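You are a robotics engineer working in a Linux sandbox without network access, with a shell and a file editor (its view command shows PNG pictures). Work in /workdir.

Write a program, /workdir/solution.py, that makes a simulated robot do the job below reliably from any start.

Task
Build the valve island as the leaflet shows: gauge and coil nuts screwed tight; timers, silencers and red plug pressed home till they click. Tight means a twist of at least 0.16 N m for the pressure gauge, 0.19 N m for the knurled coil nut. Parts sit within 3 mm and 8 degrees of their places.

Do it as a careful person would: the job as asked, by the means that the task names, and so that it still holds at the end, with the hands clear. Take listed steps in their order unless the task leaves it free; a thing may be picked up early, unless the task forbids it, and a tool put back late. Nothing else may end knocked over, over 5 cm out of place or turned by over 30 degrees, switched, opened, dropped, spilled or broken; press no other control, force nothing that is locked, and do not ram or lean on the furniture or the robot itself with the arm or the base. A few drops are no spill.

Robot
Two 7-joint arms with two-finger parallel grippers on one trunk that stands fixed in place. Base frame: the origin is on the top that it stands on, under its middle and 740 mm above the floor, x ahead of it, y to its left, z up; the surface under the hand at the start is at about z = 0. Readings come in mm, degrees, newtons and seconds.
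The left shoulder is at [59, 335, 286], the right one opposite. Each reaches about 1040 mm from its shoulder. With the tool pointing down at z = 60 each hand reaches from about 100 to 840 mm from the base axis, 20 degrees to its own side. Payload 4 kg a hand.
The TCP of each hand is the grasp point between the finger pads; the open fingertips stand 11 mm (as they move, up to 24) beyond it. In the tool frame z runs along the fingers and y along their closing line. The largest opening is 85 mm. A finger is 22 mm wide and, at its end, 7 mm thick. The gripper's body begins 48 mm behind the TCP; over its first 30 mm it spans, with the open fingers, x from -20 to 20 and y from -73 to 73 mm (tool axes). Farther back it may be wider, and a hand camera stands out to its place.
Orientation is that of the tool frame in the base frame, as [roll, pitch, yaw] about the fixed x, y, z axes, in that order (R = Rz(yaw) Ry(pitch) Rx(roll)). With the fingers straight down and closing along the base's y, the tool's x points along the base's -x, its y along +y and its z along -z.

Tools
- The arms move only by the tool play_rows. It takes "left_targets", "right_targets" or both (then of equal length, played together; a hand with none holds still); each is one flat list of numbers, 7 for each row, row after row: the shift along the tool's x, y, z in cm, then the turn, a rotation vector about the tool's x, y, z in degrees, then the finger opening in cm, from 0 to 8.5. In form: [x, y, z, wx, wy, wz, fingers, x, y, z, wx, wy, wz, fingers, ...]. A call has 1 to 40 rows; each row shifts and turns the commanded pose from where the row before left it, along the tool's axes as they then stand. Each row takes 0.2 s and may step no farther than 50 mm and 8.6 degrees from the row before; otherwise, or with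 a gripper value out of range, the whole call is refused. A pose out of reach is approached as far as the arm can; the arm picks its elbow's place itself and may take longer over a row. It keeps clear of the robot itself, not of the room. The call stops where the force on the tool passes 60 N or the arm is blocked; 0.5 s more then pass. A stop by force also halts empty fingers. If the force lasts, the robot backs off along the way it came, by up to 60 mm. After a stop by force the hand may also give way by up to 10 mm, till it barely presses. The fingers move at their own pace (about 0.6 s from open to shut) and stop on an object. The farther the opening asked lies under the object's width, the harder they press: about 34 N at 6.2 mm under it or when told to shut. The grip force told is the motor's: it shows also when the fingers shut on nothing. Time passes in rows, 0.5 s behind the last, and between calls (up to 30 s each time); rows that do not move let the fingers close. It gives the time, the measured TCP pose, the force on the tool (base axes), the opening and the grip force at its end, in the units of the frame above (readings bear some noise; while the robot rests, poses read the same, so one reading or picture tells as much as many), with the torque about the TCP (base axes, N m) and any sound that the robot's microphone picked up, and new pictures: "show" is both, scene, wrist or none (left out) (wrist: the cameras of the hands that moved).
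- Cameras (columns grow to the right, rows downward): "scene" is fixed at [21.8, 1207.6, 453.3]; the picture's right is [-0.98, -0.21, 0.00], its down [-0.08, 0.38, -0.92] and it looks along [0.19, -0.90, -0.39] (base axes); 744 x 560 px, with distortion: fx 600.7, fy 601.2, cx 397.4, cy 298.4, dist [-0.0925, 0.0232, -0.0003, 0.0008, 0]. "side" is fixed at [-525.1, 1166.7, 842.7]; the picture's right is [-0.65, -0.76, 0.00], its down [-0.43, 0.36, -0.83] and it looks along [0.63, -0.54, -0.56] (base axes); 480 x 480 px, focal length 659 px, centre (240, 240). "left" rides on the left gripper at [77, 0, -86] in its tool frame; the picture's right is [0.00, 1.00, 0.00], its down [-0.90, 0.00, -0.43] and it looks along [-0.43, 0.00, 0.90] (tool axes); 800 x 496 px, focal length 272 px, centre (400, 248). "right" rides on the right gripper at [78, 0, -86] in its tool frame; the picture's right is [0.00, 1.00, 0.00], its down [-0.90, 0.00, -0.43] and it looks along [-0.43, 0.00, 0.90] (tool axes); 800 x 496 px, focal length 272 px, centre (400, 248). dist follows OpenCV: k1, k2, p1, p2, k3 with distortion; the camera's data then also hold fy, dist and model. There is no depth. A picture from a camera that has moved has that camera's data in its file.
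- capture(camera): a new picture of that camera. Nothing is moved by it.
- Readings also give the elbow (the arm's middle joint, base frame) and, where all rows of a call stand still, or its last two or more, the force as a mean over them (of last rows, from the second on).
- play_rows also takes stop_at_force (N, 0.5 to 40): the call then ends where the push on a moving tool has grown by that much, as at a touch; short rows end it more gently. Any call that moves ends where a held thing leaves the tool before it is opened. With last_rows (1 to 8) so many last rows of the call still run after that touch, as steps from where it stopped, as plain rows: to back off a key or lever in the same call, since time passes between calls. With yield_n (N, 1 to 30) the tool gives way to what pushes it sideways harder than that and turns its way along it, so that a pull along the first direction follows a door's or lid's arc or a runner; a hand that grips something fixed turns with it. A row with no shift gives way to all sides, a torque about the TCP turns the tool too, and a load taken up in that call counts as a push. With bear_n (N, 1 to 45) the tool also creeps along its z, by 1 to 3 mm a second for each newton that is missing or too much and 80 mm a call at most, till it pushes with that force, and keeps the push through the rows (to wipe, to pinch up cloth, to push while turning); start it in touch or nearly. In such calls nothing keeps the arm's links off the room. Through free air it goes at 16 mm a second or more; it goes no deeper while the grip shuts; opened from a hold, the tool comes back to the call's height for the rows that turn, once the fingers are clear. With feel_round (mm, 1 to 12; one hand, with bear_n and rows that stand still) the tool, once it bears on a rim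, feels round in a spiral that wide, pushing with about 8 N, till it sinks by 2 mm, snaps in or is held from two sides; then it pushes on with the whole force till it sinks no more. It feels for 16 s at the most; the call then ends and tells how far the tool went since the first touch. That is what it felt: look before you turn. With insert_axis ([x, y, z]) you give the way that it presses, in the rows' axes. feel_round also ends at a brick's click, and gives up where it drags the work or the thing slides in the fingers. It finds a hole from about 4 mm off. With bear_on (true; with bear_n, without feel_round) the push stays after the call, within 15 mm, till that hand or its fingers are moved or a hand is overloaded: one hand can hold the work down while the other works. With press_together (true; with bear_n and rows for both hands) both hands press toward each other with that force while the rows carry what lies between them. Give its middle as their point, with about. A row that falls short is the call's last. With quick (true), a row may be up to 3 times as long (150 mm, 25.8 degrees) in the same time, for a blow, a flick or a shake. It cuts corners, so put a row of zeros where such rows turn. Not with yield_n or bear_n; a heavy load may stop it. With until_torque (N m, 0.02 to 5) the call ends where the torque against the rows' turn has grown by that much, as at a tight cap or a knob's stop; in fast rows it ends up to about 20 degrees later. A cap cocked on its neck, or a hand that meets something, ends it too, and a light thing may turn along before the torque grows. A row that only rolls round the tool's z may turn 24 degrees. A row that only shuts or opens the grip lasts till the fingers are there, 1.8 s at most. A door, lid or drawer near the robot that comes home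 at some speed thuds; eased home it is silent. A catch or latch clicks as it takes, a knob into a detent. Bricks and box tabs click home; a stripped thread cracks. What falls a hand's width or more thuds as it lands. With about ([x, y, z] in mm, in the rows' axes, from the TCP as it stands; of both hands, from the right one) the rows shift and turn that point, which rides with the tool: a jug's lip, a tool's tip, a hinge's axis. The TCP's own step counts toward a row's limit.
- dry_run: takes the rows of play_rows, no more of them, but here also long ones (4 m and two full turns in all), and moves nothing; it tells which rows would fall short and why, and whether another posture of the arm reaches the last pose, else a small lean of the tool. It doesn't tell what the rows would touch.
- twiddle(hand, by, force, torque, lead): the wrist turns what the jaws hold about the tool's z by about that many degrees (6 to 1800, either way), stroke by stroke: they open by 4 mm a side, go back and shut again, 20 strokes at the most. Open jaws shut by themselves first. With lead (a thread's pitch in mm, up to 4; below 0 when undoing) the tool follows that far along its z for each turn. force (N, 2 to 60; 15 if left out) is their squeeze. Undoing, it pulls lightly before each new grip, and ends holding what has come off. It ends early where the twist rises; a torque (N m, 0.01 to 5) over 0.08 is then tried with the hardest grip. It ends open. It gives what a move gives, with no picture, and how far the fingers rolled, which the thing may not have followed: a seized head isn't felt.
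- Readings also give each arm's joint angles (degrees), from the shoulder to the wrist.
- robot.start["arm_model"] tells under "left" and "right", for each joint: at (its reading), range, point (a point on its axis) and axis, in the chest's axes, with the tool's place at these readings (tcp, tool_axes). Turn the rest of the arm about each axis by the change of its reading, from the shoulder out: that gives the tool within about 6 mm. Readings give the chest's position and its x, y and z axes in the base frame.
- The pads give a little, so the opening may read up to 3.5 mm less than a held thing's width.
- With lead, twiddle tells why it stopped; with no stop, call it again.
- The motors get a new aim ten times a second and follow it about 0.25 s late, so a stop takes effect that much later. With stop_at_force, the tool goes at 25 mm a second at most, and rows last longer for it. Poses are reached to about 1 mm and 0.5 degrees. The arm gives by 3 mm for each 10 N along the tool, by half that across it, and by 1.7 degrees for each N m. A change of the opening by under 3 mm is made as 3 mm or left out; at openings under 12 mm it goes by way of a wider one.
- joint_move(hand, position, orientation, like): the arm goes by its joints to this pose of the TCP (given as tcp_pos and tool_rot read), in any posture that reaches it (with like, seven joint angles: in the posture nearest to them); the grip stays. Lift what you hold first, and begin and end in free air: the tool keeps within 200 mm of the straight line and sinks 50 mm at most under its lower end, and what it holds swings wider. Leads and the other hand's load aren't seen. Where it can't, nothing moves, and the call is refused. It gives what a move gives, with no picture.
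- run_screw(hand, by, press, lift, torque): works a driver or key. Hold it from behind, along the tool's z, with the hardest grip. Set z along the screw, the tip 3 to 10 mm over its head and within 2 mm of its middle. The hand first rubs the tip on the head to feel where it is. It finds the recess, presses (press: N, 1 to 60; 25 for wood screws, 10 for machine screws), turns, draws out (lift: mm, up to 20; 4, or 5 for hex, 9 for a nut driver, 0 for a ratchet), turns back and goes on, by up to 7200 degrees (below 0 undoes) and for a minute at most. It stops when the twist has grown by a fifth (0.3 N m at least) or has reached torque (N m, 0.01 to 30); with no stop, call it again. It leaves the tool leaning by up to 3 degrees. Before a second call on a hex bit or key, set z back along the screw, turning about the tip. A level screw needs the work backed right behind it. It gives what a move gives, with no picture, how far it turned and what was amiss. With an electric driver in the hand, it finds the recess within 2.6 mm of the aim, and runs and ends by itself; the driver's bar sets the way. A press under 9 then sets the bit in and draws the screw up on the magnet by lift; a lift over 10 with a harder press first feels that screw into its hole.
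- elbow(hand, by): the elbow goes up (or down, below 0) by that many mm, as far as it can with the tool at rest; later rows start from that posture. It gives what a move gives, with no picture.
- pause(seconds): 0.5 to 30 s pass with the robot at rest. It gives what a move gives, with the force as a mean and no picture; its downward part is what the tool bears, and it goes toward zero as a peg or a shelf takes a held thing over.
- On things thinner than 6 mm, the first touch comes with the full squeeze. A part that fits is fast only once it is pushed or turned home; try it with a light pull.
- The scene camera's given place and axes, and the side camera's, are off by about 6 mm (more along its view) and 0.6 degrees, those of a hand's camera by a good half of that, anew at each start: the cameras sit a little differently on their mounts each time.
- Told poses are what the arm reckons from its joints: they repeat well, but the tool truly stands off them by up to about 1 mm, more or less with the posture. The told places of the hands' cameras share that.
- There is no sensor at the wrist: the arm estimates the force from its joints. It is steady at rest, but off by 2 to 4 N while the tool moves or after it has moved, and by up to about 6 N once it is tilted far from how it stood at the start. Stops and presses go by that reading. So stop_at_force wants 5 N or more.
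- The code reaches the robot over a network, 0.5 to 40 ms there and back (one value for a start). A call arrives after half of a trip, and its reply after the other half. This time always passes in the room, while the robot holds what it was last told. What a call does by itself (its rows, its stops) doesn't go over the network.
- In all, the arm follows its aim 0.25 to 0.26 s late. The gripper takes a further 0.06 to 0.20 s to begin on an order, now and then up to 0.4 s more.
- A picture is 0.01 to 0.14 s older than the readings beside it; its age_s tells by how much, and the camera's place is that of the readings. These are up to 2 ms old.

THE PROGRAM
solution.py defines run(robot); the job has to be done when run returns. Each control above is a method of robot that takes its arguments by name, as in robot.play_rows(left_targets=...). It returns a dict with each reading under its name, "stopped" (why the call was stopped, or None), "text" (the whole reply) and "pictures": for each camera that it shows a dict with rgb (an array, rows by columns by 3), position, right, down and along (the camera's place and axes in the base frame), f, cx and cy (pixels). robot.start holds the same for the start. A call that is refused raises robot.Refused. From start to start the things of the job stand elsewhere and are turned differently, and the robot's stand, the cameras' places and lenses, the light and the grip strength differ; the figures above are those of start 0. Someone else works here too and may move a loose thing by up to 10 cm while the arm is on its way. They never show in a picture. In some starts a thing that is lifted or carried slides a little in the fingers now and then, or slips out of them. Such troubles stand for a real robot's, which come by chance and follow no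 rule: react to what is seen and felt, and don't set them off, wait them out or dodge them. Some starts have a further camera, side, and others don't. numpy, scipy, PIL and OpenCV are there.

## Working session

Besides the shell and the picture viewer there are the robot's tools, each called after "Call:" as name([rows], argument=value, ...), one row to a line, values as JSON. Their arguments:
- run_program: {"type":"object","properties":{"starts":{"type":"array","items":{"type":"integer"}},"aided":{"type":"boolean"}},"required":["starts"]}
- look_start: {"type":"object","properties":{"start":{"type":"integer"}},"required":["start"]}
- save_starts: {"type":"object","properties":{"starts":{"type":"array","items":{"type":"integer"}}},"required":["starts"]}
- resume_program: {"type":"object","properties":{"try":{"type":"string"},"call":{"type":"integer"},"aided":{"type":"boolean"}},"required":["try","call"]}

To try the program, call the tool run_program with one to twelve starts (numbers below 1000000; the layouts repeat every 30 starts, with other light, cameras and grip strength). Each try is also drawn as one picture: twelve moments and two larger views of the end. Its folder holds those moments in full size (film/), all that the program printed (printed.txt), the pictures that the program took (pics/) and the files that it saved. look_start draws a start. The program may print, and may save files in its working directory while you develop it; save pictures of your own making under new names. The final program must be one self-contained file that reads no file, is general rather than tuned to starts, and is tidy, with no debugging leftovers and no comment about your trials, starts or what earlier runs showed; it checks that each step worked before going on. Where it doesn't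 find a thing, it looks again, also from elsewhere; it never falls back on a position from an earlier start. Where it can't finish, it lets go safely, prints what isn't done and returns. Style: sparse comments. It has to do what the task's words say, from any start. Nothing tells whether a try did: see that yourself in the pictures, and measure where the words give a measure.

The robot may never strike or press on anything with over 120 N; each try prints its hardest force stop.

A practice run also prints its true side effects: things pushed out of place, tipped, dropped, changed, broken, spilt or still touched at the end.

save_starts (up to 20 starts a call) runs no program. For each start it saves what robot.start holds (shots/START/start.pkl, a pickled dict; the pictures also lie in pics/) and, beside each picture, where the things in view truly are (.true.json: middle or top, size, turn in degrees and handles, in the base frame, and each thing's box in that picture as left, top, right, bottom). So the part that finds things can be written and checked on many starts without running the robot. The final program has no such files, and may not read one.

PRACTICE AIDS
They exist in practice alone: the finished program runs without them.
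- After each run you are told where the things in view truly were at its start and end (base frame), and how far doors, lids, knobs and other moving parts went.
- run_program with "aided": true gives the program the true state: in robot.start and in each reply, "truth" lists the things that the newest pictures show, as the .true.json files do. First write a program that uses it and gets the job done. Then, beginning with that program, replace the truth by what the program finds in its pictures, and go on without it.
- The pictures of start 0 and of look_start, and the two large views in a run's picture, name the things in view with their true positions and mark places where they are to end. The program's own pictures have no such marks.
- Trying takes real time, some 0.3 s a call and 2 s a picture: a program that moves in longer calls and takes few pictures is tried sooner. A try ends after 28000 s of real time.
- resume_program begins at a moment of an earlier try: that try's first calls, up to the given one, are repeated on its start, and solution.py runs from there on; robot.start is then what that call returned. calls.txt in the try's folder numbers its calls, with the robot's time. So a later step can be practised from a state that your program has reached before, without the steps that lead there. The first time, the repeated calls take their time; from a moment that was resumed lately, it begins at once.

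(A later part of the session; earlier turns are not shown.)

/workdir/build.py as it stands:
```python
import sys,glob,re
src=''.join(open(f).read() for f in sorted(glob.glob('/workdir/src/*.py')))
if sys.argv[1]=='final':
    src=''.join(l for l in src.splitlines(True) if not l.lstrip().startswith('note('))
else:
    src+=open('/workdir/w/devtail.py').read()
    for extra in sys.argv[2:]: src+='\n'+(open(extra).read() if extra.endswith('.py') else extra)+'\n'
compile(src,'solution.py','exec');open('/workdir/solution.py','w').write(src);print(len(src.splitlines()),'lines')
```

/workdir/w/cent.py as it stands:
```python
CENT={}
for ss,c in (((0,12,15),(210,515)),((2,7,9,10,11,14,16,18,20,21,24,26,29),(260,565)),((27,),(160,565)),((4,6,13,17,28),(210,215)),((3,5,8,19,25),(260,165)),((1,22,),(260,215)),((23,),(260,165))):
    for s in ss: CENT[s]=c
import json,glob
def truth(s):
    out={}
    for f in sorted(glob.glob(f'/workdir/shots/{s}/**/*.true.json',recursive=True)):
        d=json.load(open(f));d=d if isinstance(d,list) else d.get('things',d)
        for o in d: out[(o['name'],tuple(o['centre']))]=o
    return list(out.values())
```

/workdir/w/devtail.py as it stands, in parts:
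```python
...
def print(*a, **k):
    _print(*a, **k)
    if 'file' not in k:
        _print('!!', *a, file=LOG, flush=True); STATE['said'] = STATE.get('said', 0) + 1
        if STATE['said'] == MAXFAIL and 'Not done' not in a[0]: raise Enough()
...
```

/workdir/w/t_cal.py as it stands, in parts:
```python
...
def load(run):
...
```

View /workdir/runs/036_start107/film.png

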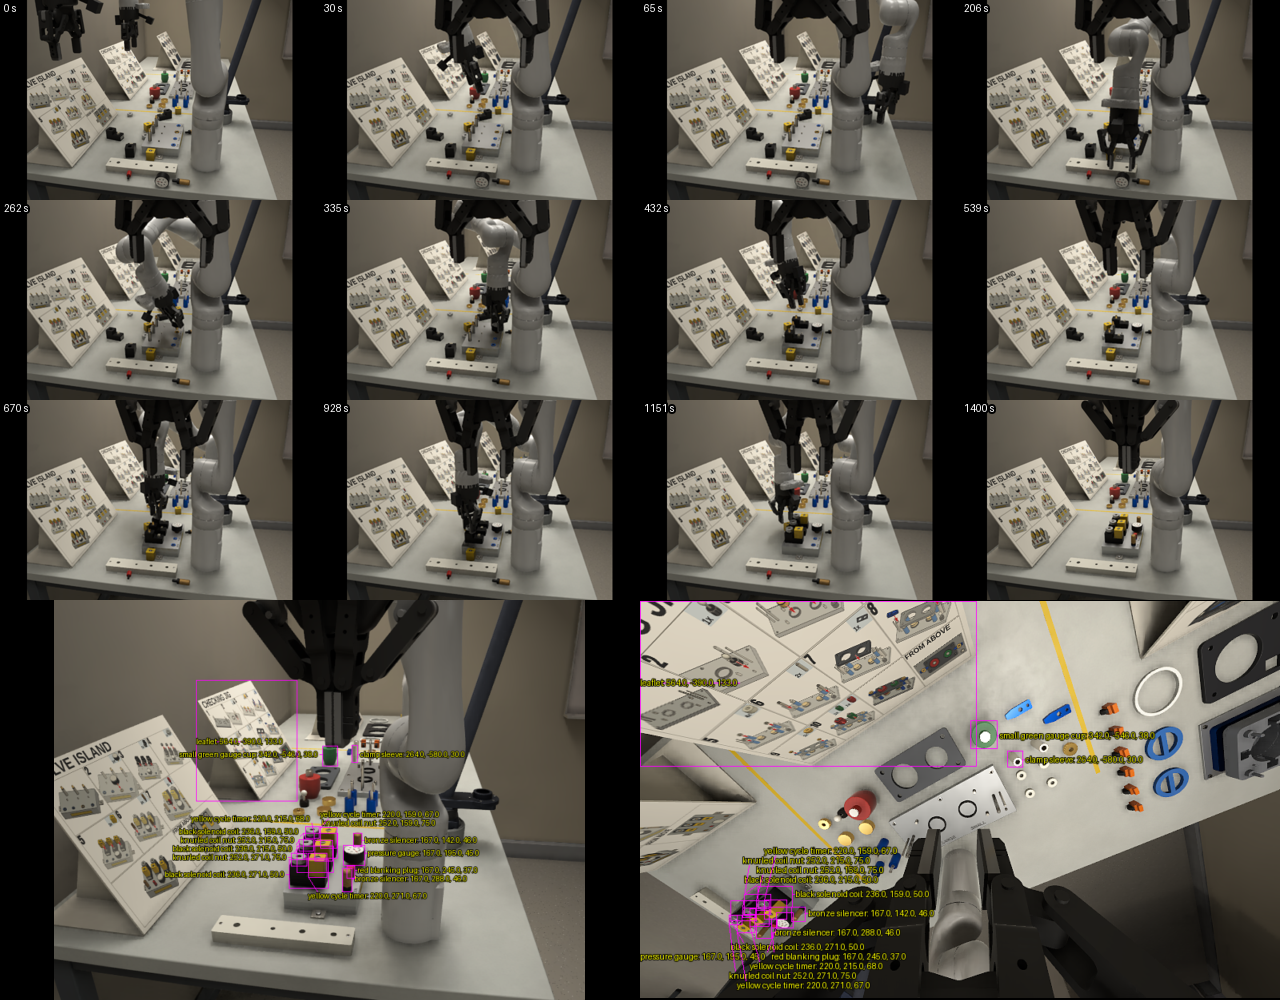

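```bash
cd /workdir && cat w/devtail.py; sed -n 395,470p runs/036_start107/calls.txt | awk '{printf "%s:%s:%s ", $1,$2,$4}'; echo; ls runs/036_start107/pics | tail -30
```

```text
# ---- development aids
import pickle, time, os, traceback
LOG = open('log.txt', 'w'); CALLS = [0]; NVIEW = [0]; STATE = {}
def fmt(a):
    if isinstance(a, np.ndarray) and a.shape == (4, 4): return '<%s z%s x%s>' % (a[:3, 3].round(1).tolist(), a[:3, 2].round(2).tolist(), a[:3, 0].round(2).tolist())
    if isinstance(a, np.ndarray): return str(a.astype(float).round(2).tolist()).replace(' ', '')
    if isinstance(a, float): return '%.2f' % a
    return str(a)
def log(*a): print(*map(fmt, a), file=LOG, flush=True)
def dump(job):
    s = job.station
    return dict(base=s.base, cams=[(a.camera.told, a.camera.mount, a.camera.white, a.camera.calibrated) for a in job.arms], arm=job.arm and job.arms.index(job.arm),
                parts=[[(ORDER0.index(p.kind), p.pose) for p in l if p.kind] for l in (s.fitted, s.loose)], aims=[(a.aim, a.opening) for a in job.arms], pending=s.pending and (ORDER0.index(s.pending.kind), s.pending.pose))
ORDER0 = ORDER
def note(tag, *a, quiet=False):
    if tag == 'played':
        arm, some, opt = a; l = arm.last
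        extra = [x[:200] if not x.startswith('stopped in') else 'STOP ' + x.split('): ')[-1][:36] for x in l['text'].split('\n') if not x.startswith(('left', 'right', 'chest', 't:', 'truth'))]
        log('   . %d t%.0f %s n%d' % (CALLS[0], l['t'], arm.side[0], len(some)), arm.pose[:3, 3].round(1), 'e', (arm.pose - some[-1])[:3, 3].round(1), '%.1f' % apart(arm.pose, some[-1])[1], 'F', np.array(arm.reading('force')), 'Tz', arm.reading('wrist_torque')[2], 'w', arm.reading('grip_width'), 'q', str(np.round(arm.reading('joint angles')).astype(int).tolist()).replace(' ', ''), *extra)
    elif tag == 'looked':
        arm, view, pic = a; NVIEW[0] += 1
        ok, png = cv2.imencode('.png', pic['rgb'])
        pickle.dump(dict(pic={k: v for k, v in pic.items() if k != 'rgb'}, png=png, tool=view.tool, width=view.opening, side=arm.side, state=dump(STATE['job']), truth=STATE.get('truth'),
                         held=arm.part and (ORDER0.index(arm.part.kind), arm.grasp)), open('view%03d.pkl' % NVIEW[0], 'wb'))
        log('view', NVIEW[0], view.tool, rotvec((told_pose(pic) @ inv(arm.camera.told))[:3, :3] @ view.tool[:3, :3].T), (told_pose(pic) @ inv(arm.camera.told) - view.tool)[:3, 3])
        if arm.part and STATE.get('truth'):
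            m = apply(arm.carried, arm.part.body.middle); o = min(STATE['truth'], key=lambda o: length(m - o['centre']))
            log('   truth in hand', np.array(o['centre']) - m, o['yaw'], o['tilt'])
    elif tag == 'checkpoint':
        if STATE.get('cp') == CALLS[0]: return
        STATE['cp'] = CALLS[0]; pickle.dump(dump(a[0]), open('state%d.pkl' % CALLS[0], 'wb')); log('== checkpoint', CALLS[0], 'fitted', len(a[0].station.fitted), 'cpu', round(time.process_time() - STATE['cpu']))
    elif tag == 'begin':
        job = STATE['job'] = a[0]
        if RESUME:
            d = pickle.load(open('/workdir/runs/%s/state%d.pkl' % RESUME, 'rb')); s = job.station; s.base = d['base']; CALLS[0] = RESUME[1]
            for arm, c, m in zip(job.arms, d['cams'], d['aims']): arm.camera.told, arm.camera.mount, arm.camera.white, arm.camera.calibrated = c; arm.aim, arm.opening = m
            s.fitted, s.loose = ([Thing(ORDER0[k].body, p, ORDER0[k]) for k, p in l] for l in d['parts'])
            job.arm = job.arms[d['arm']]
            if d.get('pending'): s.pending = Thing(ORDER0[d['pending'][0]].body, d['pending'][1], ORDER0[d['pending'][0]])
            main, other = sorted(job.arms, key=lambda arm: abs(length((arm.shoulder - s.base[:3, 3])[:2]) - 450)); other.toll = 8
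            job.find_station = lambda: True
            if s.fitted: job.make_way = lambda: True
            adv = job.advance; job.advance = lambda kind: not len(s.free_seats(kind)) or adv(kind)
    else: log(('   ' if quiet else '') + tag, *a)
class Counted:
    def __init__(s, robot):
        s.robot = robot; s.start = robot.start; s.Refused = robot.Refused
        if RESUME: s.start = dict(robot.start, pictures=pickle.load(open('/workdir/shots/0/start.pkl', 'rb'))['pictures'])
    def __getattr__(s, name):
        def call(**k):
            r = getattr(s.robot, name)(**k); CALLS[0] += 1
            if name == 'capture': STATE['truth'] = r.get('truth')
            return r
        return call
_print = print
def print(*a, **k):
    _print(*a, **k)
    if 'file' not in k:
        _print('!!', *a, file=LOG, flush=True); STATE['said'] = STATE.get('said', 0) + 1
        if STATE['said'] == MAXFAIL and 'Not done' not in a[0]: raise Enough()
class Enough(BaseException): pass
MAXFAIL = 4
_run = run
RESUME = None
def run(robot):
    STATE['cpu'] = time.process_time()
    try: _run(Counted(robot))
    except Enough: pass
    except Exception: log(traceback.format_exc()); raise
395:1147.6:play_rows 396:1147.6:capture 397:1148.8:play_rows 398:1150.5:play_rows 399:1151.5:play_rows 400:1152.4:play_rows 401:1153.5:play_rows 402:1160.2:play_rows 403:1160.2:capture 404:1161.1:play_rows 405:1162.4:play_rows 406:1163.7:play_rows 407:1165.2:play_rows 408:1166.2:play_rows 409:1167.2:play_rows 410:1170.4:play_rows 411:1170.4:capture 412:1171.6:play_rows 413:1173.3:play_rows 414:1174.2:play_rows 415:1175.2:play_rows 416:1176.1:play_rows 417:1178.7:play_rows 418:1178.7:capture 419:1179.6:play_rows 420:1180.5:play_rows 421:1181.5:play_rows 422:1183.2:play_rows 423:1184.3:play_rows 424:1187.6:play_rows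 425:1201.2:play_rows 426:1202.2:play_rows 427:1203.1:play_rows 428:1207.7:play_rows 429:1207.8:capture 430:1208.7:play_rows 431:1210.4:play_rows 432:1211.3:play_rows 433:1212.0:play_rows 434:1213.0:play_rows 435:1219.3:play_rows 436:1219.3:capture 437:1220.1:play_rows 438:1221.3:play_rows 439:1222.7:play_rows 440:1224.4:play_rows 441:1225.8:play_rows 442:1226.7:play_rows 443:1228.5:elbow 444:1231.7:play_rows 445:1231.7:capture 446:1232.6:play_rows 447:1234.3:play_rows 448:1235.3:play_rows 449:1236.2:play_rows 450:1237.1:play_rows 451:1245.3:play_rows 452:1245.3:capture 453:1246.2:play_rows 454:1247.1:play_rows 455:1248.0:play_rows 456:1250.3:play_rows 457:1253.3:play_rows 458:1254.0:play_rows 459:1255.1:play_rows 460:1256.0:play_rows 461:1265.2:play_rows 462:1268.5:play_rows 463:1268.6:capture 464:1269.5:play_rows 465:1271.2:play_rows 466:1272.1:play_rows 467:1272.8:play_rows 468:1274.2:play_rows 469:1282.3:play_rows 470:1282.4:capture 
473_right.json
473_right.png
481_right.json
481_right.png
490_right.json
490_right.png
497_right.json
497_right.png
508_left.json
508_left.png
516_left.json
516_left.png
524_left.json
524_left.png
532_left.json
532_left.png
543_left.json
543_left.png
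550_left.json
550_left.png
552_left.json
552_left.png
561_left.json
561_left.png
568_left.json
568_left.png
576_left.json
576_left.png
580_left.json
580_left.png
```

```bash
cd /workdir && sed -n 310,398p runs/036_start107/calls.txt | awk 'NR>1{printf "%s:%.1f:%s ", $1,$2-p,substr($4,1,1)} {p=$2}'; echo; grep -h "truth\|centre" -m2 w/cent.py; python - <<'E'
import pickle,glob
# distribution of fitted timers' heights in the last view of aided runs
import collections
c=collections.Counter()
for d in sorted(glob.glob('runs/03[125]_start*')):
    vs=sorted(glob.glob(d+'/view*.pkl'))
    if not vs: continue
    t=pickle.load(open(vs[-1],'rb'))['truth'] or []
    for o in t:
        if 'timer' in o['name']: c[o['centre'][2]]+=1
print(sorted(c.items()))
E
```

```text
311:6.6:p 312:5.6:p 313:5.6:p 314:5.8:p 315:5.6:p 316:5.6:p 317:5.7:p 318:5.8:p 319:5.6:p 320:5.6:p 321:5.8:p 322:5.6:p 323:5.2:p 324:4.0:p 325:6.3:p 326:3.2:p 327:1.7:p 328:1.4:p 329:4.2:p 330:2.1:p 331:3.0:p 332:1.7:p 333:2.5:p 334:1.7:p 335:4.9:p 336:0.9:p 337:0.9:p 338:2.8:p 339:0.0:c 340:1.1:p 341:1.8:p 342:0.9:p 343:0.7:p 344:1.0:p 345:1.9:e 346:3.8:p 347:0.1:c 348:0.9:p 349:1.1:p 350:1.0:p 351:1.3:p 352:3.3:p 353:0.7:p 354:1.5:p 355:0.9:p 356:11.4:p 357:3.0:p 358:0.0:c 359:2.0:p 360:1.7:p 361:0.9:p 362:0.7:p 363:1.0:p 364:4.2:p 365:0.0:c 366:6.1:p 367:0.0:c 368:0.9:p 369:1.3:p 370:1.3:p 371:1.6:p 372:0.9:p 373:0.9:p 374:5.6:p 375:5.4:p 376:0.0:c 377:1.2:p 378:0.1:c 379:1.1:p 380:1.7:p 381:0.9:p 382:0.7:p 383:1.2:p 384:2.5:p 385:0.0:c 386:0.9:p 387:1.1:p 388:0.9:p 389:1.6:p 390:3.3:p 391:0.7:p 392:0.9:p 393:0.9:p 394:10.0:e 395:2.3:p 396:0.0:c 397:1.2:p 398:1.7:p 
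def truth(s):
        for o in d: out[(o['name'],tuple(o['centre']))]=o
[(15.0, 12), (67.0, 96)]
```

```bash
cd /workdir && python build.py dev "MAXFAIL=14"
```

```text
1749 lines
```

Call:
run_program(starts=[107,111,104,63,64,65,66,67,68,69,70,77], aided=true)

```text
start 107: the program ran to its end; ended at 1122 s after 478 calls; force stops 0; side effects: none; picture: runs/037_start107/film.png
truly, at the start (base frame, mm): black solenoid coil middle [311.0, 306.0, 18.0], turned 9.0 degrees; black solenoid coil middle [402.0, 218.0, 18.0], turned -101.0 degrees; black solenoid coil middle [246.0, 15.0, 18.0], turned 126.0 degrees; bronze silencer middle [117.0, 138.0, 8.0], turned -157.0 degrees; bronze silencer middle [124.0, 440.0, 8.0], turned 177.0 degrees; red blanking plug middle [279.0, 435.0, 7.0], turned 100.0 degrees; pressure gauge middle [175.0, 446.0, 20.0], turned 180.0 degrees; knurled coil nut middle [407.0, 11.0, 7.0], turned -25.0 degrees; yellow cycle timer middle [292.0, 136.0, 15.0], turned 132.0 degrees; knurled coil nut middle [281.0, -65.0, 7.0], turned -81.0 degrees; yellow cycle timer middle [236.0, 328.0, 15.0], turned -1.0 degrees; knurled coil nut middle [288.0, 200.0, 7.0], turned 139.0 degrees; yellow cycle timer middle [193.0, -48.0, 15.0], turned 15.0 degrees; brass thumb nut middle [342.0, -100.0, 7.0], turned 180.0 degrees; leaflet middle [564.0, 215.0, 133.0], turned -90.0 degrees; brass anvil middle [281.0, -115.0, 8.0], turned -90.0 degrees
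truly, at the end (base frame, mm): black solenoid coil middle [236.0, 215.0, 50.0], turned -90.0 degrees; black solenoid coil middle [236.0, 159.0, 50.0], turned -90.0 degrees; black solenoid coil middle [236.0, 271.0, 50.0], turned -91.0 degrees; bronze silencer middle [167.0, 142.0, 46.0], turned -54.0 degrees; bronze silencer middle [167.0, 288.0, 46.0], turned 20.0 degrees; red blanking plug middle [167.0, 245.0, 37.0], turned -162.0 degrees; pressure gauge middle [167.0, 195.0, 45.0], turned -139.0 degrees; knurled coil nut middle [252.0, 159.0, 75.0], turned 36.0 degrees; yellow cycle timer middle [220.0, 215.0, 67.0], turned 90.0 degrees; knurled coil nut middle [252.0, 215.0, 75.0], turned -92.0 degrees; yellow cycle timer middle [220.0, 271.0, 67.0], turned 89.0 degrees; knurled coil nut middle [252.0, 271.0, 75.0], turned 52.0 degrees; yellow cycle timer middle [220.0, 159.0, 67.0], turned 90.0 degrees; small green gauge cup middle [342.0, -546.0, 38.0], turned -90.0 degrees; clamp sleeve middle [264.0, -580.0, 30.0], turned -90.0 degrees; leaflet middle [564.0, -390.0, 133.0], turned -90.0 degrees
Trying again: the right hand didn't get to its place.
Trying again: the coil nut isn't between the fingers.

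start 111: the program ran to its end; ended at 1020 s after 448 calls; force stops 0; side effects: none; picture: runs/037_start111/film.png
truly, at the start (base frame, mm): black solenoid coil middle [424.0, 648.0, 18.0], turned 151.0 degrees; black solenoid coil middle [52.0, 677.0, 18.0], turned 2.0 degrees; black solenoid coil middle [357.0, 536.0, 18.0], turned 141.0 degrees; bronze silencer middle [243.0, 812.0, 8.0], turned -21.0 degrees; bronze silencer middle [326.0, 405.0, 8.0], turned -3.0 degrees; red blanking plug middle [273.0, 678.0, 11.0], turned 13.0 degrees; pressure gauge middle [447.0, 563.0, 19.0], turned -110.0 degrees; knurled coil nut middle [200.0, 418.0, 7.0], turned -64.0 degrees; yellow cycle timer middle [97.0, 523.0, 15.0], turned 167.0 degrees; knurled coil nut middle [221.0, 302.0, 7.0], turned -91.0 degrees; yellow cycle timer middle [434.0, 449.0, 15.0], turned 46.0 degrees; knurled coil nut middle [282.0, 417.0, 7.0], turned -179.0 degrees; yellow cycle timer middle [427.0, 312.0, 15.0], turned 83.0 degrees; leaflet middle [599.0, 547.0, 133.0], turned -92.0 degrees; large red gauge cup middle [392.0, 116.0, 38.0], turned -90.0 degrees; grey console deck middle [393.0, -40.0, 5.0], turned -90.0 degrees
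truly, at the end (base frame, mm): black solenoid coil middle [286.0, 509.0, 50.0], turned -90.0 degrees; black solenoid coil middle [287.0, 621.0, 50.0], turned -90.0 degrees; black solenoid coil middle [287.0, 565.0, 50.0], turned -91.0 degrees; bronze silencer middle [217.0, 492.0, 46.0], turned -66.0 degrees; bronze silencer middle [217.0, 638.0, 46.0], turned 129.0 degrees; red blanking plug middle [217.0, 595.0, 37.0], turned -170.0 degrees; pressure gauge middle [217.0, 545.0, 45.0], turned -126.0 degrees; knurled coil nut middle [302.0, 565.0, 75.0], turned -21.0 degrees; yellow cycle timer middle [271.0, 621.0, 67.0], turned -90.0 degrees; knurled coil nut middle [302.0, 621.0, 75.0], turned -26.0 degrees; yellow cycle timer middle [270.0, 509.0, 67.0], turned 90.0 degrees; knurled coil nut middle [302.0, 509.0, 75.0], turned -129.0 degrees; yellow cycle timer middle [271.0, 565.0, 67.0], turned 89.0 degrees; leaflet middle [453.0, -725.0, 133.0], turned -90.0 degrees; clamp sleeve middle [314.0, -285.0, 30.0], turned -90.0 degrees
Trying again: the coil nut isn't between the fingers.
Trying again: the red plug doesn't find its way in.

start 104: the program ran to its end; ended at 1143 s after 499 calls; force stops 0; side effects: none; picture: runs/037_start104/film.png
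truly, at the start (base frame, mm): black solenoid coil middle [140.0, 694.0, 18.0], turned -138.0 degrees; black solenoid coil middle [413.0, 518.0, 18.0], turned 65.0 degrees; black solenoid coil middle [282.0, 356.0, 18.0], turned 2.0 degrees; bronze silencer middle [225.0, 798.0, 8.0], turned 175.0 degrees; bronze silencer middle [164.0, 551.0, 8.0], turned 159.0 degrees; red blanking plug middle [338.0, 624.0, 7.0], turned -146.0 degrees; pressure gauge middle [409.0, 692.0, 20.0], turned 180.0 degrees; knurled coil nut middle [358.0, 449.0, 7.0], turned -57.0 degrees; yellow cycle timer middle [194.0, 383.0, 15.0], turned 112.0 degrees; knurled coil nut middle [216.0, 287.0, 7.0], turned -119.0 degrees; yellow cycle timer middle [116.0, 462.0, 15.0], turned -155.0 degrees; knurled coil nut middle [267.0, 265.0, 7.0], turned 29.0 degrees; yellow cycle timer middle [477.0, 585.0, 15.0], turned 145.0 degrees; large red gauge cup middle [392.0, 116.0, 38.0], turned -90.0 degrees; grey console deck middle [393.0, -40.0, 5.0], turned -90.0 degrees; blue riser middle [270.0, 160.0, 32.0], turned -90.0 degrees
truly, at the end (base frame, mm): black solenoid coil middle [286.0, 621.0, 50.0], turned -90.0 degrees; black solenoid coil middle [286.0, 565.0, 50.0], turned -89.0 degrees; black solenoid coil middle [286.0, 509.0, 50.0], turned -90.0 degrees; bronze silencer middle [217.0, 492.0, 46.0], turned -58.0 degrees; bronze silencer middle [217.0, 638.0, 46.0], turned 137.0 degrees; red blanking plug middle [217.0, 595.0, 37.0], turned 171.0 degrees; pressure gauge middle [217.0, 545.0, 45.0], turned 69.0 degrees; knurled coil nut middle [302.0, 621.0, 75.0], turned 38.0 degrees; yellow cycle timer middle [270.0, 621.0, 67.0], turned -90.0 degrees; knurled coil nut middle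 [302.0, 565.0, 75.0], turned -53.0 degrees; yellow cycle timer middle [270.0, 509.0, 67.0], turned 90.0 degrees; knurled coil nut middle [302.0, 509.0, 75.0], turned 91.0 degrees; yellow cycle timer middle [270.0, 565.0, 67.0], turned 90.0 degrees; leaflet middle [453.0, -725.0, 133.0], turned -90.0 degrees; clamp sleeve middle [314.0, -285.0, 30.0], turned -90.0 degrees
Trying again: the pressure gauge slipped out of the fingers.
Trying again: the coil slipped out of the fingers.
Trying again: the red plug isn't between the fingers.

start 63: the program ran to its end; ended at 1027 s after 435 calls; force stops 0; side effects: none; picture: runs/037_start63/film.png
truly, at the start (base frame, mm): black solenoid coil middle [466.0, -42.0, 18.0], turned -154.0 degrees; black solenoid coil middle [363.0, 265.0, 18.0], turned 125.0 degrees; black solenoid coil middle [348.0, 45.0, 18.0], turned 145.0 degrees; bronze silencer middle [376.0, 184.0, 8.0], turned -143.0 degrees; bronze silencer middle [400.0, 139.0, 8.0], turned -100.0 degrees; red blanking plug middle [328.0, 377.0, 7.0], turned -18.0 degrees; pressure gauge middle [172.0, 241.0, 19.0], turned -76.0 degrees; knurled coil nut middle [334.0, -26.0, 7.0], turned -90.0 degrees; yellow cycle timer middle [94.0, 187.0, 15.0], turned -49.0 degrees; knurled coil nut middle [178.0, 50.0, 7.0], turned 50.0 degrees; yellow cycle timer middle [260.0, 300.0, 15.0], turned -160.0 degrees; knurled coil nut middle [351.0, -107.0, 7.0], turned -89.0 degrees; yellow cycle timer middle [94.0, 82.0, 15.0], turned 75.0 degrees; brass thumb nut middle [392.0, -150.0, 7.0], turned 180.0 degrees; leaflet middle [614.0, 165.0, 133.0], turned -90.0 degrees; brass anvil middle [331.0, -165.0, 8.0], turned -90.0 degrees
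truly, at the end (base frame, mm): black solenoid coil middle [286.0, 165.0, 50.0], turned -90.0 degrees; black solenoid coil middle [286.0, 109.0, 50.0], turned -90.0 degrees; black solenoid coil middle [286.0, 221.0, 50.0], turned -90.0 degrees; bronze silencer middle [217.0, 238.0, 46.0], turned -140.0 degrees; bronze silencer middle [217.0, 92.0, 46.0], turned -58.0 degrees; red blanking plug middle [217.0, 195.0, 37.0], turned 169.0 degrees; pressure gauge middle [217.0, 145.0, 45.0], turned -31.0 degrees; knurled coil nut middle [302.0, 165.0, 75.0], turned -122.0 degrees; yellow cycle timer middle [270.0, 221.0, 67.0], turned -89.0 degrees; knurled coil nut middle [302.0, 221.0, 75.0], turned 107.0 degrees; yellow cycle timer middle [270.0, 165.0, 67.0], turned -90.0 degrees; knurled coil nut middle [302.0, 109.0, 75.0], turned -76.0 degrees; yellow cycle timer middle [270.0, 109.0, 67.0], turned -91.0 degrees; small green gauge cup middle [392.0, -596.0, 38.0], turned -90.0 degrees; clamp sleeve middle [314.0, -630.0, 30.0], turned -90.0 degrees; grey console deck middle [393.0, -440.0, 5.0], turned -90.0 degrees
Trying again: the coil slipped out of the fingers.
Trying again: the red plug was hemmed in, and has been pushed aside.

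start 64: the program ran to its end; ended at 1065 s after 454 calls; force stops 0; side effects: none; picture: runs/037_start64/film.png
truly, at the start (base frame, mm): black solenoid coil middle [357.0, 200.0, 18.0], turned -12.0 degrees; black solenoid coil middle [102.0, -21.0, 18.0], turned 67.0 degrees; black solenoid coil middle [114.0, 64.0, 18.0], turned 10.0 degrees; bronze silencer middle [416.0, 414.0, 8.0], turned 52.0 degrees; bronze silencer middle [225.0, 431.0, 8.0], turned 180.0 degrees; red blanking plug middle [350.0, 119.0, 7.0], turned 22.0 degrees; pressure gauge middle [217.0, 347.0, 19.0], turned 75.0 degrees; knurled coil nut middle [298.0, 139.0, 7.0], turned 36.0 degrees; yellow cycle timer middle [271.0, 9.0, 15.0], turned -121.0 degrees; knurled coil nut middle [351.0, -20.0, 7.0], turned 102.0 degrees; yellow cycle timer middle [203.0, 40.0, 15.0], turned -174.0 degrees; knurled coil nut middle [289.0, 291.0, 7.0], turned 91.0 degrees; yellow cycle timer middle [98.0, 229.0, 15.0], turned 24.0 degrees; brass thumb nut middle [342.0, -100.0, 7.0], turned 180.0 degrees; brass anvil middle [281.0, -115.0, 8.0], turned -90.0 degrees; datum ball middle [342.0, -162.0, 22.0], turned 180.0 degrees
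truly, at the end (base frame, mm): black solenoid coil middle [236.0, 271.0, 50.0], turned -90.0 degrees; black solenoid coil middle [236.0, 215.0, 50.0], turned -90.0 degrees; black solenoid coil middle [236.0, 159.0, 50.0], turned -90.0 degrees; bronze silencer middle [167.0, 142.0, 46.0], turned -33.0 degrees; bronze silencer middle [167.0, 288.0, 46.0], turned 72.0 degrees; red blanking plug middle [167.0, 245.0, 37.0], turned -70.0 degrees; pressure gauge middle [167.0, 195.0, 45.0], turned 90.0 degrees; knurled coil nut middle [252.0, 215.0, 75.0], turned 55.0 degrees; yellow cycle timer middle [220.0, 159.0, 67.0], turned -90.0 degrees; knurled coil nut middle [252.0, 159.0, 75.0], turned 105.0 degrees; yellow cycle timer middle [220.0, 215.0, 67.0], turned -91.0 degrees; knurled coil nut middle [252.0, 271.0, 75.0], turned 21.0 degrees; yellow cycle timer middle [220.0, 271.0, 67.0], turned 90.0 degrees; small green gauge cup middle [342.0, -546.0, 38.0], turned -90.0 degrees; clamp sleeve middle [264.0, -580.0, 30.0], turned -90.0 degrees; leaflet middle [564.0, -390.0, 133.0], turned -90.0 degrees
Trying again: the right hand didn't get to its place.

start 65: the program ran to its end; ended at 973 s after 438 calls; force stops 0; side effects: none; picture: runs/037_start65/film.png
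truly, at the start (base frame, mm): black solenoid coil middle [121.0, 231.0, 18.0], turned -69.0 degrees; black solenoid coil middle [256.0, -37.0, 18.0], turned 131.0 degrees; black solenoid coil middle [394.0, 265.0, 18.0], turned 81.0 degrees; bronze silencer middle [344.0, 139.0, 8.0], turned -113.0 degrees; bronze silencer middle [135.0, 385.0, 8.0], turned 30.0 degrees; red blanking plug middle [150.0, 157.0, 7.0], turned -179.0 degrees; pressure gauge middle [156.0, 318.0, 19.0], turned 11.0 degrees; knurled coil nut middle [166.0, -20.0, 7.0], turned 145.0 degrees; yellow cycle timer middle [127.0, 101.0, 15.0], turned -124.0 degrees; knurled coil nut middle [346.0, 38.0, 7.0], turned -173.0 degrees; yellow cycle timer middle [459.0, 92.0, 15.0], turned -125.0 degrees; knurled coil nut middle [408.0, 167.0, 7.0], turned 32.0 degrees; yellow cycle timer middle [413.0, -40.0, 15.0], turned 11.0 degrees; leaflet middle [605.0, 183.0, 133.0], turned -90.0 degrees; brass thumb nut middle [392.0, -150.0, 7.0], turned 180.0 degrees; brass anvil middle [331.0, -165.0, 8.0], turned -90.0 degrees
truly, at the end (base frame, mm): black solenoid coil middle [286.0, 221.0, 50.0], turned -90.0 degrees; black solenoid coil middle [287.0, 109.0, 50.0], turned -91.0 degrees; black solenoid coil middle [286.0, 165.0, 50.0], turned -90.0 degrees; bronze silencer middle [217.0, 238.0, 46.0], turned 152.0 degrees; bronze silencer middle [217.0, 92.0, 46.0], turned -142.0 degrees; red blanking plug middle [217.0, 195.0, 37.0], turned 148.0 degrees; pressure gauge middle [217.0, 145.0, 45.0], turned 57.0 degrees; knurled coil nut middle [302.0, 165.0, 75.0], turned 180.0 degrees; yellow cycle timer middle [271.0, 109.0, 67.0], turned -89.0 degrees; knurled coil nut middle [302.0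, 109.0, 75.0], turned -155.0 degrees; yellow cycle timer middle [270.0, 221.0, 67.0], turned -90.0 degrees; knurled coil nut middle [302.0, 221.0, 75.0], turned 38.0 degrees; yellow cycle timer middle [270.0, 165.0, 67.0], turned 90.0 degrees; small green gauge cup middle [392.0, -596.0, 38.0], turned -90.0 degrees; clamp sleeve middle [314.0, -630.0, 30.0], turned -90.0 degrees; grey console deck middle [393.0, -440.0, 5.0], turned -90.0 degrees
Trying again: the coil slipped out of the fingers.

start 66: the program ran to its end; ended at 1022 s after 437 calls; force stops 0; side effects: none; picture: runs/037_start66/film.png
truly, at the start (base frame, mm): black solenoid coil middle [239.0, 12.0, 18.0], turned -31.0 degrees; black solenoid coil middle [106.0, 131.0, 18.0], turned 9.0 degrees; black solenoid coil middle [84.0, 244.0, 18.0], turned 69.0 degrees; bronze silencer middle [369.0, 356.0, 8.0], turned 69.0 degrees; bronze silencer middle [326.0, 334.0, 8.0], turned -103.0 degrees; red blanking plug middle [408.0, 219.0, 7.0], turned -11.0 degrees; pressure gauge middle [325.0, 229.0, 19.0], turned 84.0 degrees; knurled coil nut middle [281.0, 105.0, 7.0], turned -104.0 degrees; yellow cycle timer middle [143.0, -49.0, 15.0], turned 13.0 degrees; knurled coil nut middle [306.0, 38.0, 7.0], turned 74.0 degrees; yellow cycle timer middle [297.0, 169.0, 15.0], turned -93.0 degrees; knurled coil nut middle [173.0, 52.0, 7.0], turned 145.0 degrees; yellow cycle timer middle [368.0, 143.0, 15.0], turned -113.0 degrees; leaflet middle [564.0, 215.0, 133.0], turned -90.0 degrees; brass thumb nut middle [342.0, -100.0, 7.0], turned 180.0 degrees; brass anvil middle [281.0, -115.0, 8.0], turned -90.0 degrees
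truly, at the end (base frame, mm): black solenoid coil middle [236.0, 159.0, 50.0], turned -90.0 degrees; black solenoid coil middle [237.0, 271.0, 50.0], turned -90.0 degrees; black solenoid coil middle [236.0, 214.0, 50.0], turned -90.0 degrees; bronze silencer middle [167.0, 288.0, 46.0], turned 76.0 degrees; bronze silencer middle [167.0, 142.0, 46.0], turned -53.0 degrees; red blanking plug middle [167.0, 245.0, 37.0], turned -155.0 degrees; pressure gauge middle [167.0, 195.0, 45.0], turned 99.0 degrees; knurled coil nut middle [252.0, 215.0, 75.0], turned -115.0 degrees; yellow cycle timer middle [221.0, 271.0, 67.0], turned 90.0 degrees; knurled coil nut middle [252.0, 271.0, 75.0], turned 64.0 degrees; yellow cycle timer middle [220.0, 215.0, 67.0], turned -90.0 degrees; knurled coil nut middle [252.0, 159.0, 75.0], turned 166.0 degrees; yellow cycle timer middle [220.0, 159.0, 67.0], turned -90.0 degrees; small green gauge cup middle [342.0, -546.0, 38.0], turned -90.0 degrees; clamp sleeve middle [264.0, -580.0, 30.0], turned -90.0 degrees; leaflet middle [564.0, -390.0, 133.0], turned -90.0 degrees

start 67: the program ran to its end; ended at 851 s after 388 calls; force stops 0; side effects: none; picture: runs/037_start67/film.png
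truly, at the start (base frame, mm): black solenoid coil middle [383.0, 604.0, 18.0], turned -27.0 degrees; black solenoid coil middle [197.0, 417.0, 18.0], turned -127.0 degrees; black solenoid coil middle [404.0, 437.0, 18.0], turned -105.0 degrees; bronze silencer middle [454.0, 577.0, 8.0], turned -129.0 degrees; bronze silencer middle [156.0, 788.0, 8.0], turned 24.0 degrees; red blanking plug middle [124.0, 602.0, 7.0], turned -121.0 degrees; pressure gauge middle [325.0, 691.0, 20.0], turned -1.0 degrees; knurled coil nut middle [161.0, 254.0, 7.0], turned 172.0 degrees; yellow cycle timer middle [298.0, 309.0, 15.0], turned 154.0 degrees; knurled coil nut middle [176.0, 596.0, 7.0], turned -68.0 degrees; yellow cycle timer middle [386.0, 506.0, 15.0], turned -162.0 degrees; knurled coil nut middle [23.0, 417.0, 7.0], turned -1.0 degrees; yellow cycle timer middle [301.0, 409.0, 15.0], turned 77.0 degrees; large red gauge cup middle [392.0, 116.0, 38.0], turned -90.0 degrees; grey console deck middle [393.0, -40.0, 5.0], turned -90.0 degrees; leaflet middle [614.0, -40.0, 133.0], turned -90.0 degrees
truly, at the end (base frame, mm): black solenoid coil middle [286.0, 621.0, 50.0], turned -90.0 degrees; black solenoid coil middle [286.0, 565.0, 50.0], turned -89.0 degrees; black solenoid coil middle [286.0, 509.0, 50.0], turned -90.0 degrees; bronze silencer middle [217.0, 492.0, 46.0], turned 68.0 degrees; bronze silencer middle [217.0, 638.0, 46.0], turned 134.0 degrees; red blanking plug middle [217.0, 595.0, 37.0], turned 142.0 degrees; pressure gauge middle [217.0, 545.0, 45.0], turned 88.0 degrees; knurled coil nut middle [302.0, 621.0, 75.0], turned 84.0 degrees; yellow cycle timer middle [270.0, 621.0, 67.0], turned -90.0 degrees; knurled coil nut middle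 [302.0, 509.0, 75.0], turned -124.0 degrees; yellow cycle timer middle [270.0, 565.0, 67.0], turned -90.0 degrees; knurled coil nut middle [302.0, 565.0, 75.0], turned 4.0 degrees; yellow cycle timer middle [270.0, 509.0, 67.0], turned 90.0 degrees; leaflet middle [453.0, -725.0, 133.0], turned -90.0 degrees; clamp sleeve middle [314.0, -285.0, 30.0], turned -90.0 degrees
Trying again: the silencer isn't where it was seen.

start 68: the program ran to its end; ended at 1375 s after 639 calls; force stops 0; side effects: none; picture: runs/037_start68/film.png
truly, at the start (base frame, mm): black solenoid coil middle [442.0, 266.0, 18.0], turned 85.0 degrees; black solenoid coil middle [474.0, -77.0, 18.0], turned -177.0 degrees; black solenoid coil middle [449.0, 85.0, 18.0], turned -136.0 degrees; bronze silencer middle [178.0, 397.0, 8.0], turned -139.0 degrees; bronze silencer middle [344.0, 183.0, 8.0], turned -107.0 degrees; red blanking plug middle [467.0, 374.0, 7.0], turned 164.0 degrees; pressure gauge middle [130.0, 264.0, 19.0], turned 170.0 degrees; knurled coil nut middle [130.0, 185.0, 7.0], turned -62.0 degrees; yellow cycle timer middle [113.0, -52.0, 15.0], turned -37.0 degrees; knurled coil nut middle [372.0, -30.0, 7.0], turned -158.0 degrees; yellow cycle timer middle [245.0, -22.0, 15.0], turned 6.0 degrees; knurled coil nut middle [402.0, 154.0, 7.0], turned -59.0 degrees; yellow cycle timer middle [97.0, 127.0, 15.0], turned 5.0 degrees; leaflet middle [614.0, 165.0, 133.0], turned -90.0 degrees; brass thumb nut middle [392.0, -150.0, 7.0], turned 180.0 degrees; brass anvil middle [331.0, -165.0, 8.0], turned -90.0 degrees
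truly, at the end (base frame, mm): black solenoid coil middle [286.0, 221.0, 50.0], turned -90.0 degrees; black solenoid coil middle [286.0, 109.0, 50.0], turned -90.0 degrees; black solenoid coil middle [286.0, 165.0, 50.0], turned -90.0 degrees; bronze silencer middle [217.0, 238.0, 46.0], turned -144.0 degrees; bronze silencer middle [217.0, 92.0, 46.0], turned -66.0 degrees; red blanking plug middle [217.0, 195.0, 37.0], turned 170.0 degrees; pressure gauge middle [217.0, 145.0, 45.0], turned -116.0 degrees; knurled coil nut middle [302.0, 165.0, 75.0], turned -59.0 degrees; yellow cycle timer middle [270.0, 222.0, 67.0], turned -90.0 degrees; knurled coil nut middle [302.0, 109.0, 75.0], turned -73.0 degrees; yellow cycle timer middle [270.0, 165.0, 67.0], turned 90.0 degrees; knurled coil nut middle [302.0, 221.0, 75.0], turned -73.0 degrees; yellow cycle timer middle [270.0, 109.0, 67.0], turned -90.0 degrees; small green gauge cup middle [392.0, -596.0, 38.0], turned -90.0 degrees; clamp sleeve middle [314.0, -630.0, 30.0], turned -90.0 degrees; grey console deck middle [393.0, -440.0, 5.0], turned -90.0 degrees
Trying again: the coil slipped out of the fingers.
Trying again: the coil nut isn't between the fingers.
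Trying again: the coil nut slipped out of the fingers.
Trying again: no coil nut is to be seen.
Trying again: the coil nut slipped out of the fingers.
Trying again: no coil nut is to be seen.
Trying again: the timer slipped out of the fingers.
Trying again: the timer slipped out of the fingers.

start 69: the program ran to its end; ended at 1027 s after 458 calls; force stops 0; side effects: none; picture: runs/037_start69/film.png
truly, at the start (base frame, mm): black solenoid coil middle [302.0, 435.0, 18.0], turned 140.0 degrees; black solenoid coil middle [130.0, 713.0, 18.0], turned 153.0 degrees; black solenoid coil middle [445.0, 516.0, 18.0], turned -5.0 degrees; bronze silencer middle [487.0, 635.0, 8.0], turned 112.0 degrees; bronze silencer middle [346.0, 628.0, 8.0], turned -54.0 degrees; red blanking plug middle [453.0, 759.0, 7.0], turned 4.0 degrees; pressure gauge middle [222.0, 792.0, 19.0], turned 32.0 degrees; knurled coil nut middle [227.0, 323.0, 7.0], turned -14.0 degrees; yellow cycle timer middle [165.0, 439.0, 15.0], turned 26.0 degrees; knurled coil nut middle [389.0, 473.0, 7.0], turned -117.0 degrees; yellow cycle timer middle [117.0, 602.0, 15.0], turned -29.0 degrees; knurled coil nut middle [382.0, 315.0, 7.0], turned 43.0 degrees; yellow cycle timer middle [254.0, 261.0, 15.0], turned -98.0 degrees; large red gauge cup middle [392.0, 116.0, 38.0], turned -90.0 degrees; grey console deck middle [393.0, -40.0, 5.0], turned -90.0 degrees; leaflet middle [614.0, -40.0, 133.0], turned -90.0 degrees
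truly, at the end (base frame, mm): black solenoid coil middle [287.0, 565.0, 50.0], turned -90.0 degrees; black solenoid coil middle [286.0, 621.0, 50.0], turned -90.0 degrees; black solenoid coil middle [286.0, 509.0, 50.0], turned -91.0 degrees; bronze silencer middle [217.0, 492.0, 46.0], turned 15.0 degrees; bronze silencer middle [217.0, 638.0, 46.0], turned 92.0 degrees; red blanking plug middle [217.0, 595.0, 37.0], turned 172.0 degrees; pressure gauge middle [217.0, 545.0, 45.0], turned 33.0 degrees; knurled coil nut middle [302.0, 509.0, 75.0], turned 46.0 degrees; yellow cycle timer middle [270.0, 509.0, 67.0], turned -90.0 degrees; knurled coil nut middle [302.0, 565.0, 75.0], turned -24.0 degrees; yellow cycle timer middle [270.0, 621.0, 67.0], turned 90.0 degrees; knurled coil nut middle [302.0, 621.0, 75.0], turned -33.0 degrees; yellow cycle timer middle [271.0, 565.0, 67.0], turned -90.0 degrees; leaflet middle [453.0, -725.0, 133.0], turned -90.0 degrees; clamp sleeve middle [314.0, -285.0, 30.0], turned -90.0 degrees
Trying again: the coil nut slipped out of the fingers.
Trying again: the timer isn't between the fingers.
Trying again: the timer slipped out of the fingers.
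Trying again: the silencer slipped out of the fingers.

start 70: the program ran to its end; ended at 915 s after 411 calls; force stops 0; side effects: none; picture: runs/037_start70/film.png
truly, at the start (base frame, mm): black solenoid coil middle [403.0, 621.0, 18.0], turned -4.0 degrees; black solenoid coil middle [466.0, 586.0, 18.0], turned -20.0 degrees; black solenoid coil middle [456.0, 498.0, 18.0], turned 3.0 degrees; bronze silencer middle [235.0, 779.0, 8.0], turned 1.0 degrees; bronze silencer middle [153.0, 595.0, 8.0], turned 72.0 degrees; red blanking plug middle [446.0, 715.0, 7.0], turned -40.0 degrees; pressure gauge middle [164.0, 746.0, 19.0], turned -178.0 degrees; knurled coil nut middle [93.0, 427.0, 7.0], turned -62.0 degrees; yellow cycle timer middle [290.0, 394.0, 15.0], turned 9.0 degrees; knurled coil nut middle [288.0, 325.0, 7.0], turned -155.0 degrees; yellow cycle timer middle [384.0, 484.0, 15.0], turned 163.0 degrees; knurled coil nut middle [372.0, 374.0, 7.0], turned 77.0 degrees; yellow cycle timer middle [153.0, 665.0, 15.0], turned 106.0 degrees; large red gauge cup middle [392.0, 116.0, 38.0], turned -90.0 degrees; grey console deck middle [393.0, -40.0, 5.0], turned -90.0 degrees; blue riser middle [270.0, 160.0, 32.0], turned -90.0 degrees
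truly, at the end (base frame, mm): black solenoid coil middle [287.0, 621.0, 50.0], turned -89.0 degrees; black solenoid coil middle [286.0, 565.0, 50.0], turned -90.0 degrees; black solenoid coil middle [286.0, 509.0, 50.0], turned -89.0 degrees; bronze silencer middle [217.0, 492.0, 46.0], turned -117.0 degrees; bronze silencer middle [217.0, 638.0, 46.0], turned 131.0 degrees; red blanking plug middle [217.0, 595.0, 37.0], turned -173.0 degrees; pressure gauge middle [217.0, 545.0, 45.0], turned -162.0 degrees; knurled coil nut middle [302.0, 509.0, 75.0], turned -88.0 degrees; yellow cycle timer middle [270.0, 509.0, 67.0], turned -89.0 degrees; knurled coil nut middle [302.0, 565.0, 75.0], turned 74.0 degrees; yellow cycle timer middle [271.0, 621.0, 67.0], turned -89.0 degrees; knurled coil nut middle [302.0, 621.0, 75.0], turned 94.0 degrees; yellow cycle timer middle [270.0, 564.0, 67.0], turned 90.0 degrees; leaflet middle [453.0, -725.0, 133.0], turned -90.0 degrees; clamp sleeve middle [314.0, -285.0, 30.0], turned -90.0 degrees
Trying again: the coil nut slipped out of the fingers.

start 77: the program ran to its end; ended at 1182 s after 500 calls; force stops 0; side effects: none; picture: runs/037_start77/film.png
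truly, at the start (base frame, mm): black solenoid coil middle [311.0, 306.0, 18.0], turned 9.0 degrees; black solenoid coil middle [402.0, 218.0, 18.0], turned -101.0 degrees; black solenoid coil middle [246.0, 15.0, 18.0], turned 126.0 degrees; bronze silencer middle [117.0, 138.0, 8.0], turned -157.0 degrees; bronze silencer middle [124.0, 440.0, 8.0], turned 177.0 degrees; red blanking plug middle [279.0, 435.0, 7.0], turned 100.0 degrees; pressure gauge middle [175.0, 446.0, 20.0], turned 180.0 degrees; knurled coil nut middle [407.0, 11.0, 7.0], turned -25.0 degrees; yellow cycle timer middle [292.0, 136.0, 15.0], turned 132.0 degrees; knurled coil nut middle [281.0, -65.0, 7.0], turned -81.0 degrees; yellow cycle timer middle [236.0, 328.0, 15.0], turned -1.0 degrees; knurled coil nut middle [288.0, 200.0, 7.0], turned 139.0 degrees; yellow cycle timer middle [193.0, -48.0, 15.0], turned 15.0 degrees; leaflet middle [564.0, 215.0, 133.0], turned -90.0 degrees; brass thumb nut middle [342.0, -100.0, 7.0], turned 180.0 degrees; datum ball middle [342.0, -162.0, 22.0], turned 180.0 degrees
truly, at the end (base frame, mm): black solenoid coil middle [236.0, 215.0, 50.0], turned -90.0 degrees; black solenoid coil middle [236.0, 159.0, 50.0], turned -90.0 degrees; black solenoid coil middle [237.0, 271.0, 50.0], turned -90.0 degrees; bronze silencer middle [167.0, 142.0, 46.0], turned -176.0 degrees; bronze silencer middle [167.0, 288.0, 46.0], turned 36.0 degrees; red blanking plug middle [167.0, 245.0, 37.0], turned -140.0 degrees; pressure gauge middle [167.0, 195.0, 45.0], turned -99.0 degrees; knurled coil nut middle [252.0, 159.0, 75.0], turned 23.0 degrees; yellow cycle timer middle [220.0, 215.0, 67.0], turned 90.0 degrees; knurled coil nut middle [252.0, 215.0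, 75.0], turned -150.0 degrees; yellow cycle timer middle [221.0, 271.0, 67.0], turned 90.0 degrees; knurled coil nut middle [252.0, 271.0, 75.0], turned 67.0 degrees; yellow cycle timer middle [220.0, 159.0, 67.0], turned 89.0 degrees; small green gauge cup middle [342.0, -546.0, 38.0], turned -90.0 degrees; clamp sleeve middle [264.0, -580.0, 30.0], turned -90.0 degrees; leaflet middle [564.0, -390.0, 133.0], turned -90.0 degrees
Trying again: the pressure gauge can't be reached: the fingers met something.
Trying again: the timer isn't where it was seen.
```

```bash
cd /workdir; for s in 107 64; do grep -v "judged\|places\|^     found" runs/037_start$s/log.txt | grep -B6 -A1 "didn't get" | cut -c1-215; echo; done; grep -v "judged\|places\|^     found" runs/037_start77/log.txt | grep -B10 "can't be reached" | cut -c1-200
```

```text
hemmed timer [290.93,135.19,15.38] 6.03 6.03
hemmed timer [236.13,326.53,15.23] 3.79 3.79
hemmed silencer [117.49,138.53,8.73] 1.86 1.86
== checkpoint 37 fitted 0 cpu 68
pick right pressure gauge [175.36,446.83,20.03] cost 80.39 <[175.8, 464.2, 33.3] z[0.01, 0.37, -0.93] x[0.02, 0.93, 0.37]> [81.0,70.0,41.0,4.0,47.0,-10.0] None 40 5
trouble 
!! Trying again: the right hand didn't get to its place.
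pick right pressure gauge [175.36,446.83,20.03] cost 85.82 <[178.0, 462.2, 33.6] z[-0.12, 0.51, -0.85] x[-0.13, -0.86, -0.5]> [76.0,66.0,56.0,26.0,32.0,153.0] None 40 5

   . 415 t980 r n2 [342.0,249.8,24.5] e [-0.8,-0.3,0.3] 0.2 F [-1.9,2.0,1.3] Tz 0.18 w 23.50 q [19,75,-39,82,-43,35,127]
   . 416 t980 r n1 [341.9,249.8,24.4] e [-0.9,-0.3,0.2] 0.3 F [-1.6,1.8,1.2] Tz 0.20 w 14.10 q [19,75,-39,82,-43,35,127]
put True <[167.2, 245.0, 21.1] z[-0.0, -0.0, 1.0] x[1.0, -0.0, 0.0]> cost 67.52 <[151.7, 236.0, 62.6] z[0.43, 0.25, -0.87] x[-0.75, -0.43, -0.5]> [95.0,46.0,97.0,-52.0,35.0,-72.0]
   . 417 t989 r n27 [153.4,232.8,240.6] e [1.7,-3.2,154.0] 1.9 F [-1.8,-0.3,1.0] Tz -0.27 w 13.70 q [89,30,-8,86,37,58,95]
   . 418 t989 r n23 [153.8,233.7,241.9] e [-188.1,-16.1,217.5] 118.4 F [-0.7,1.4,0.8] Tz -0.34 w 13.70 q [89,30,-8,86,37,57,95]
trouble 
!! Trying again: the right hand didn't get to its place.
put False <[327.3, 288.6, 6.4] z[0.5, -0.87, 0.0] x[-0.0, 0.0, 1.0]> cost 95.94 <[348.1, 252.6, 24.2] z[-0.43, 0.75, -0.5] x[-0.25, 0.43, 0.87]> [40.0,67.0,82.0,81.0,60.0,-144.0]

pick right pressure gauge [175.46,446.62,20.96] cost 80.44 <[175.5, 466.8, 27.9] z[0.0, 0.37, -0.93] x[0.0, 0.93, 0.37]> [80.0,70.0,40.0,5.0,48.0,-12.0] None 40 5
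   . 22 t75 r n12 [174.8,466.1,83.9] e [-0.7,-0.7,1.0] 0.3 F [0.1,0.6,1.2] Tz 0.05 w 45.30 q [84,67,11,39,-17,54,16]
view 11 <[174.8, 466.1, 83.9] z[0.0, 0.37, -0.93] x[-0.0, 0.93, 0.37]> [0.02,0.09,0.02] [-0.59,-1.17,-0.46]
  rests 1:0.33 1:0.34 0:0.02 2:0.07 3:0.11
confirm pressure gauge [-1.93,0.05,-0.04] 1.25 0.34
   . 24 t76 r n1 [172.8,466.8,71.7] e [-1.0,0.1,1.7] 0.3 F [0.5,0.1,1.0] Tz 0.09 w 45.30 q [84,66,11,42,-17,50,17]
   . 25 t79 r n6 [174.1,465.8,51.5] e [0.3,-0.9,9.5] 0.3 F [0.7,1.6,1.7] Tz -0.07 w 45.30 q [84,68,10,44,-17,47,17]
   . 26 t80 r n4 [174.1,465.7,51.5] e [0.3,-1.0,18.5] 0.0 F [0.7,1.5,1.5] Tz -0.06 w 45.30 q [84,68,10,43,-17,47,17]
   . 27 t80 r n5 [174.1,465.7,51.4] e [0.3,-1.0,23.4] 0.0 F [0.5,1.7,1.5] Tz -0.08 w 45.30 q [84,68,10,43,-17,47,17]
trouble 
!! Trying again: the pressure gauge can't be reached: the fingers met something.
```

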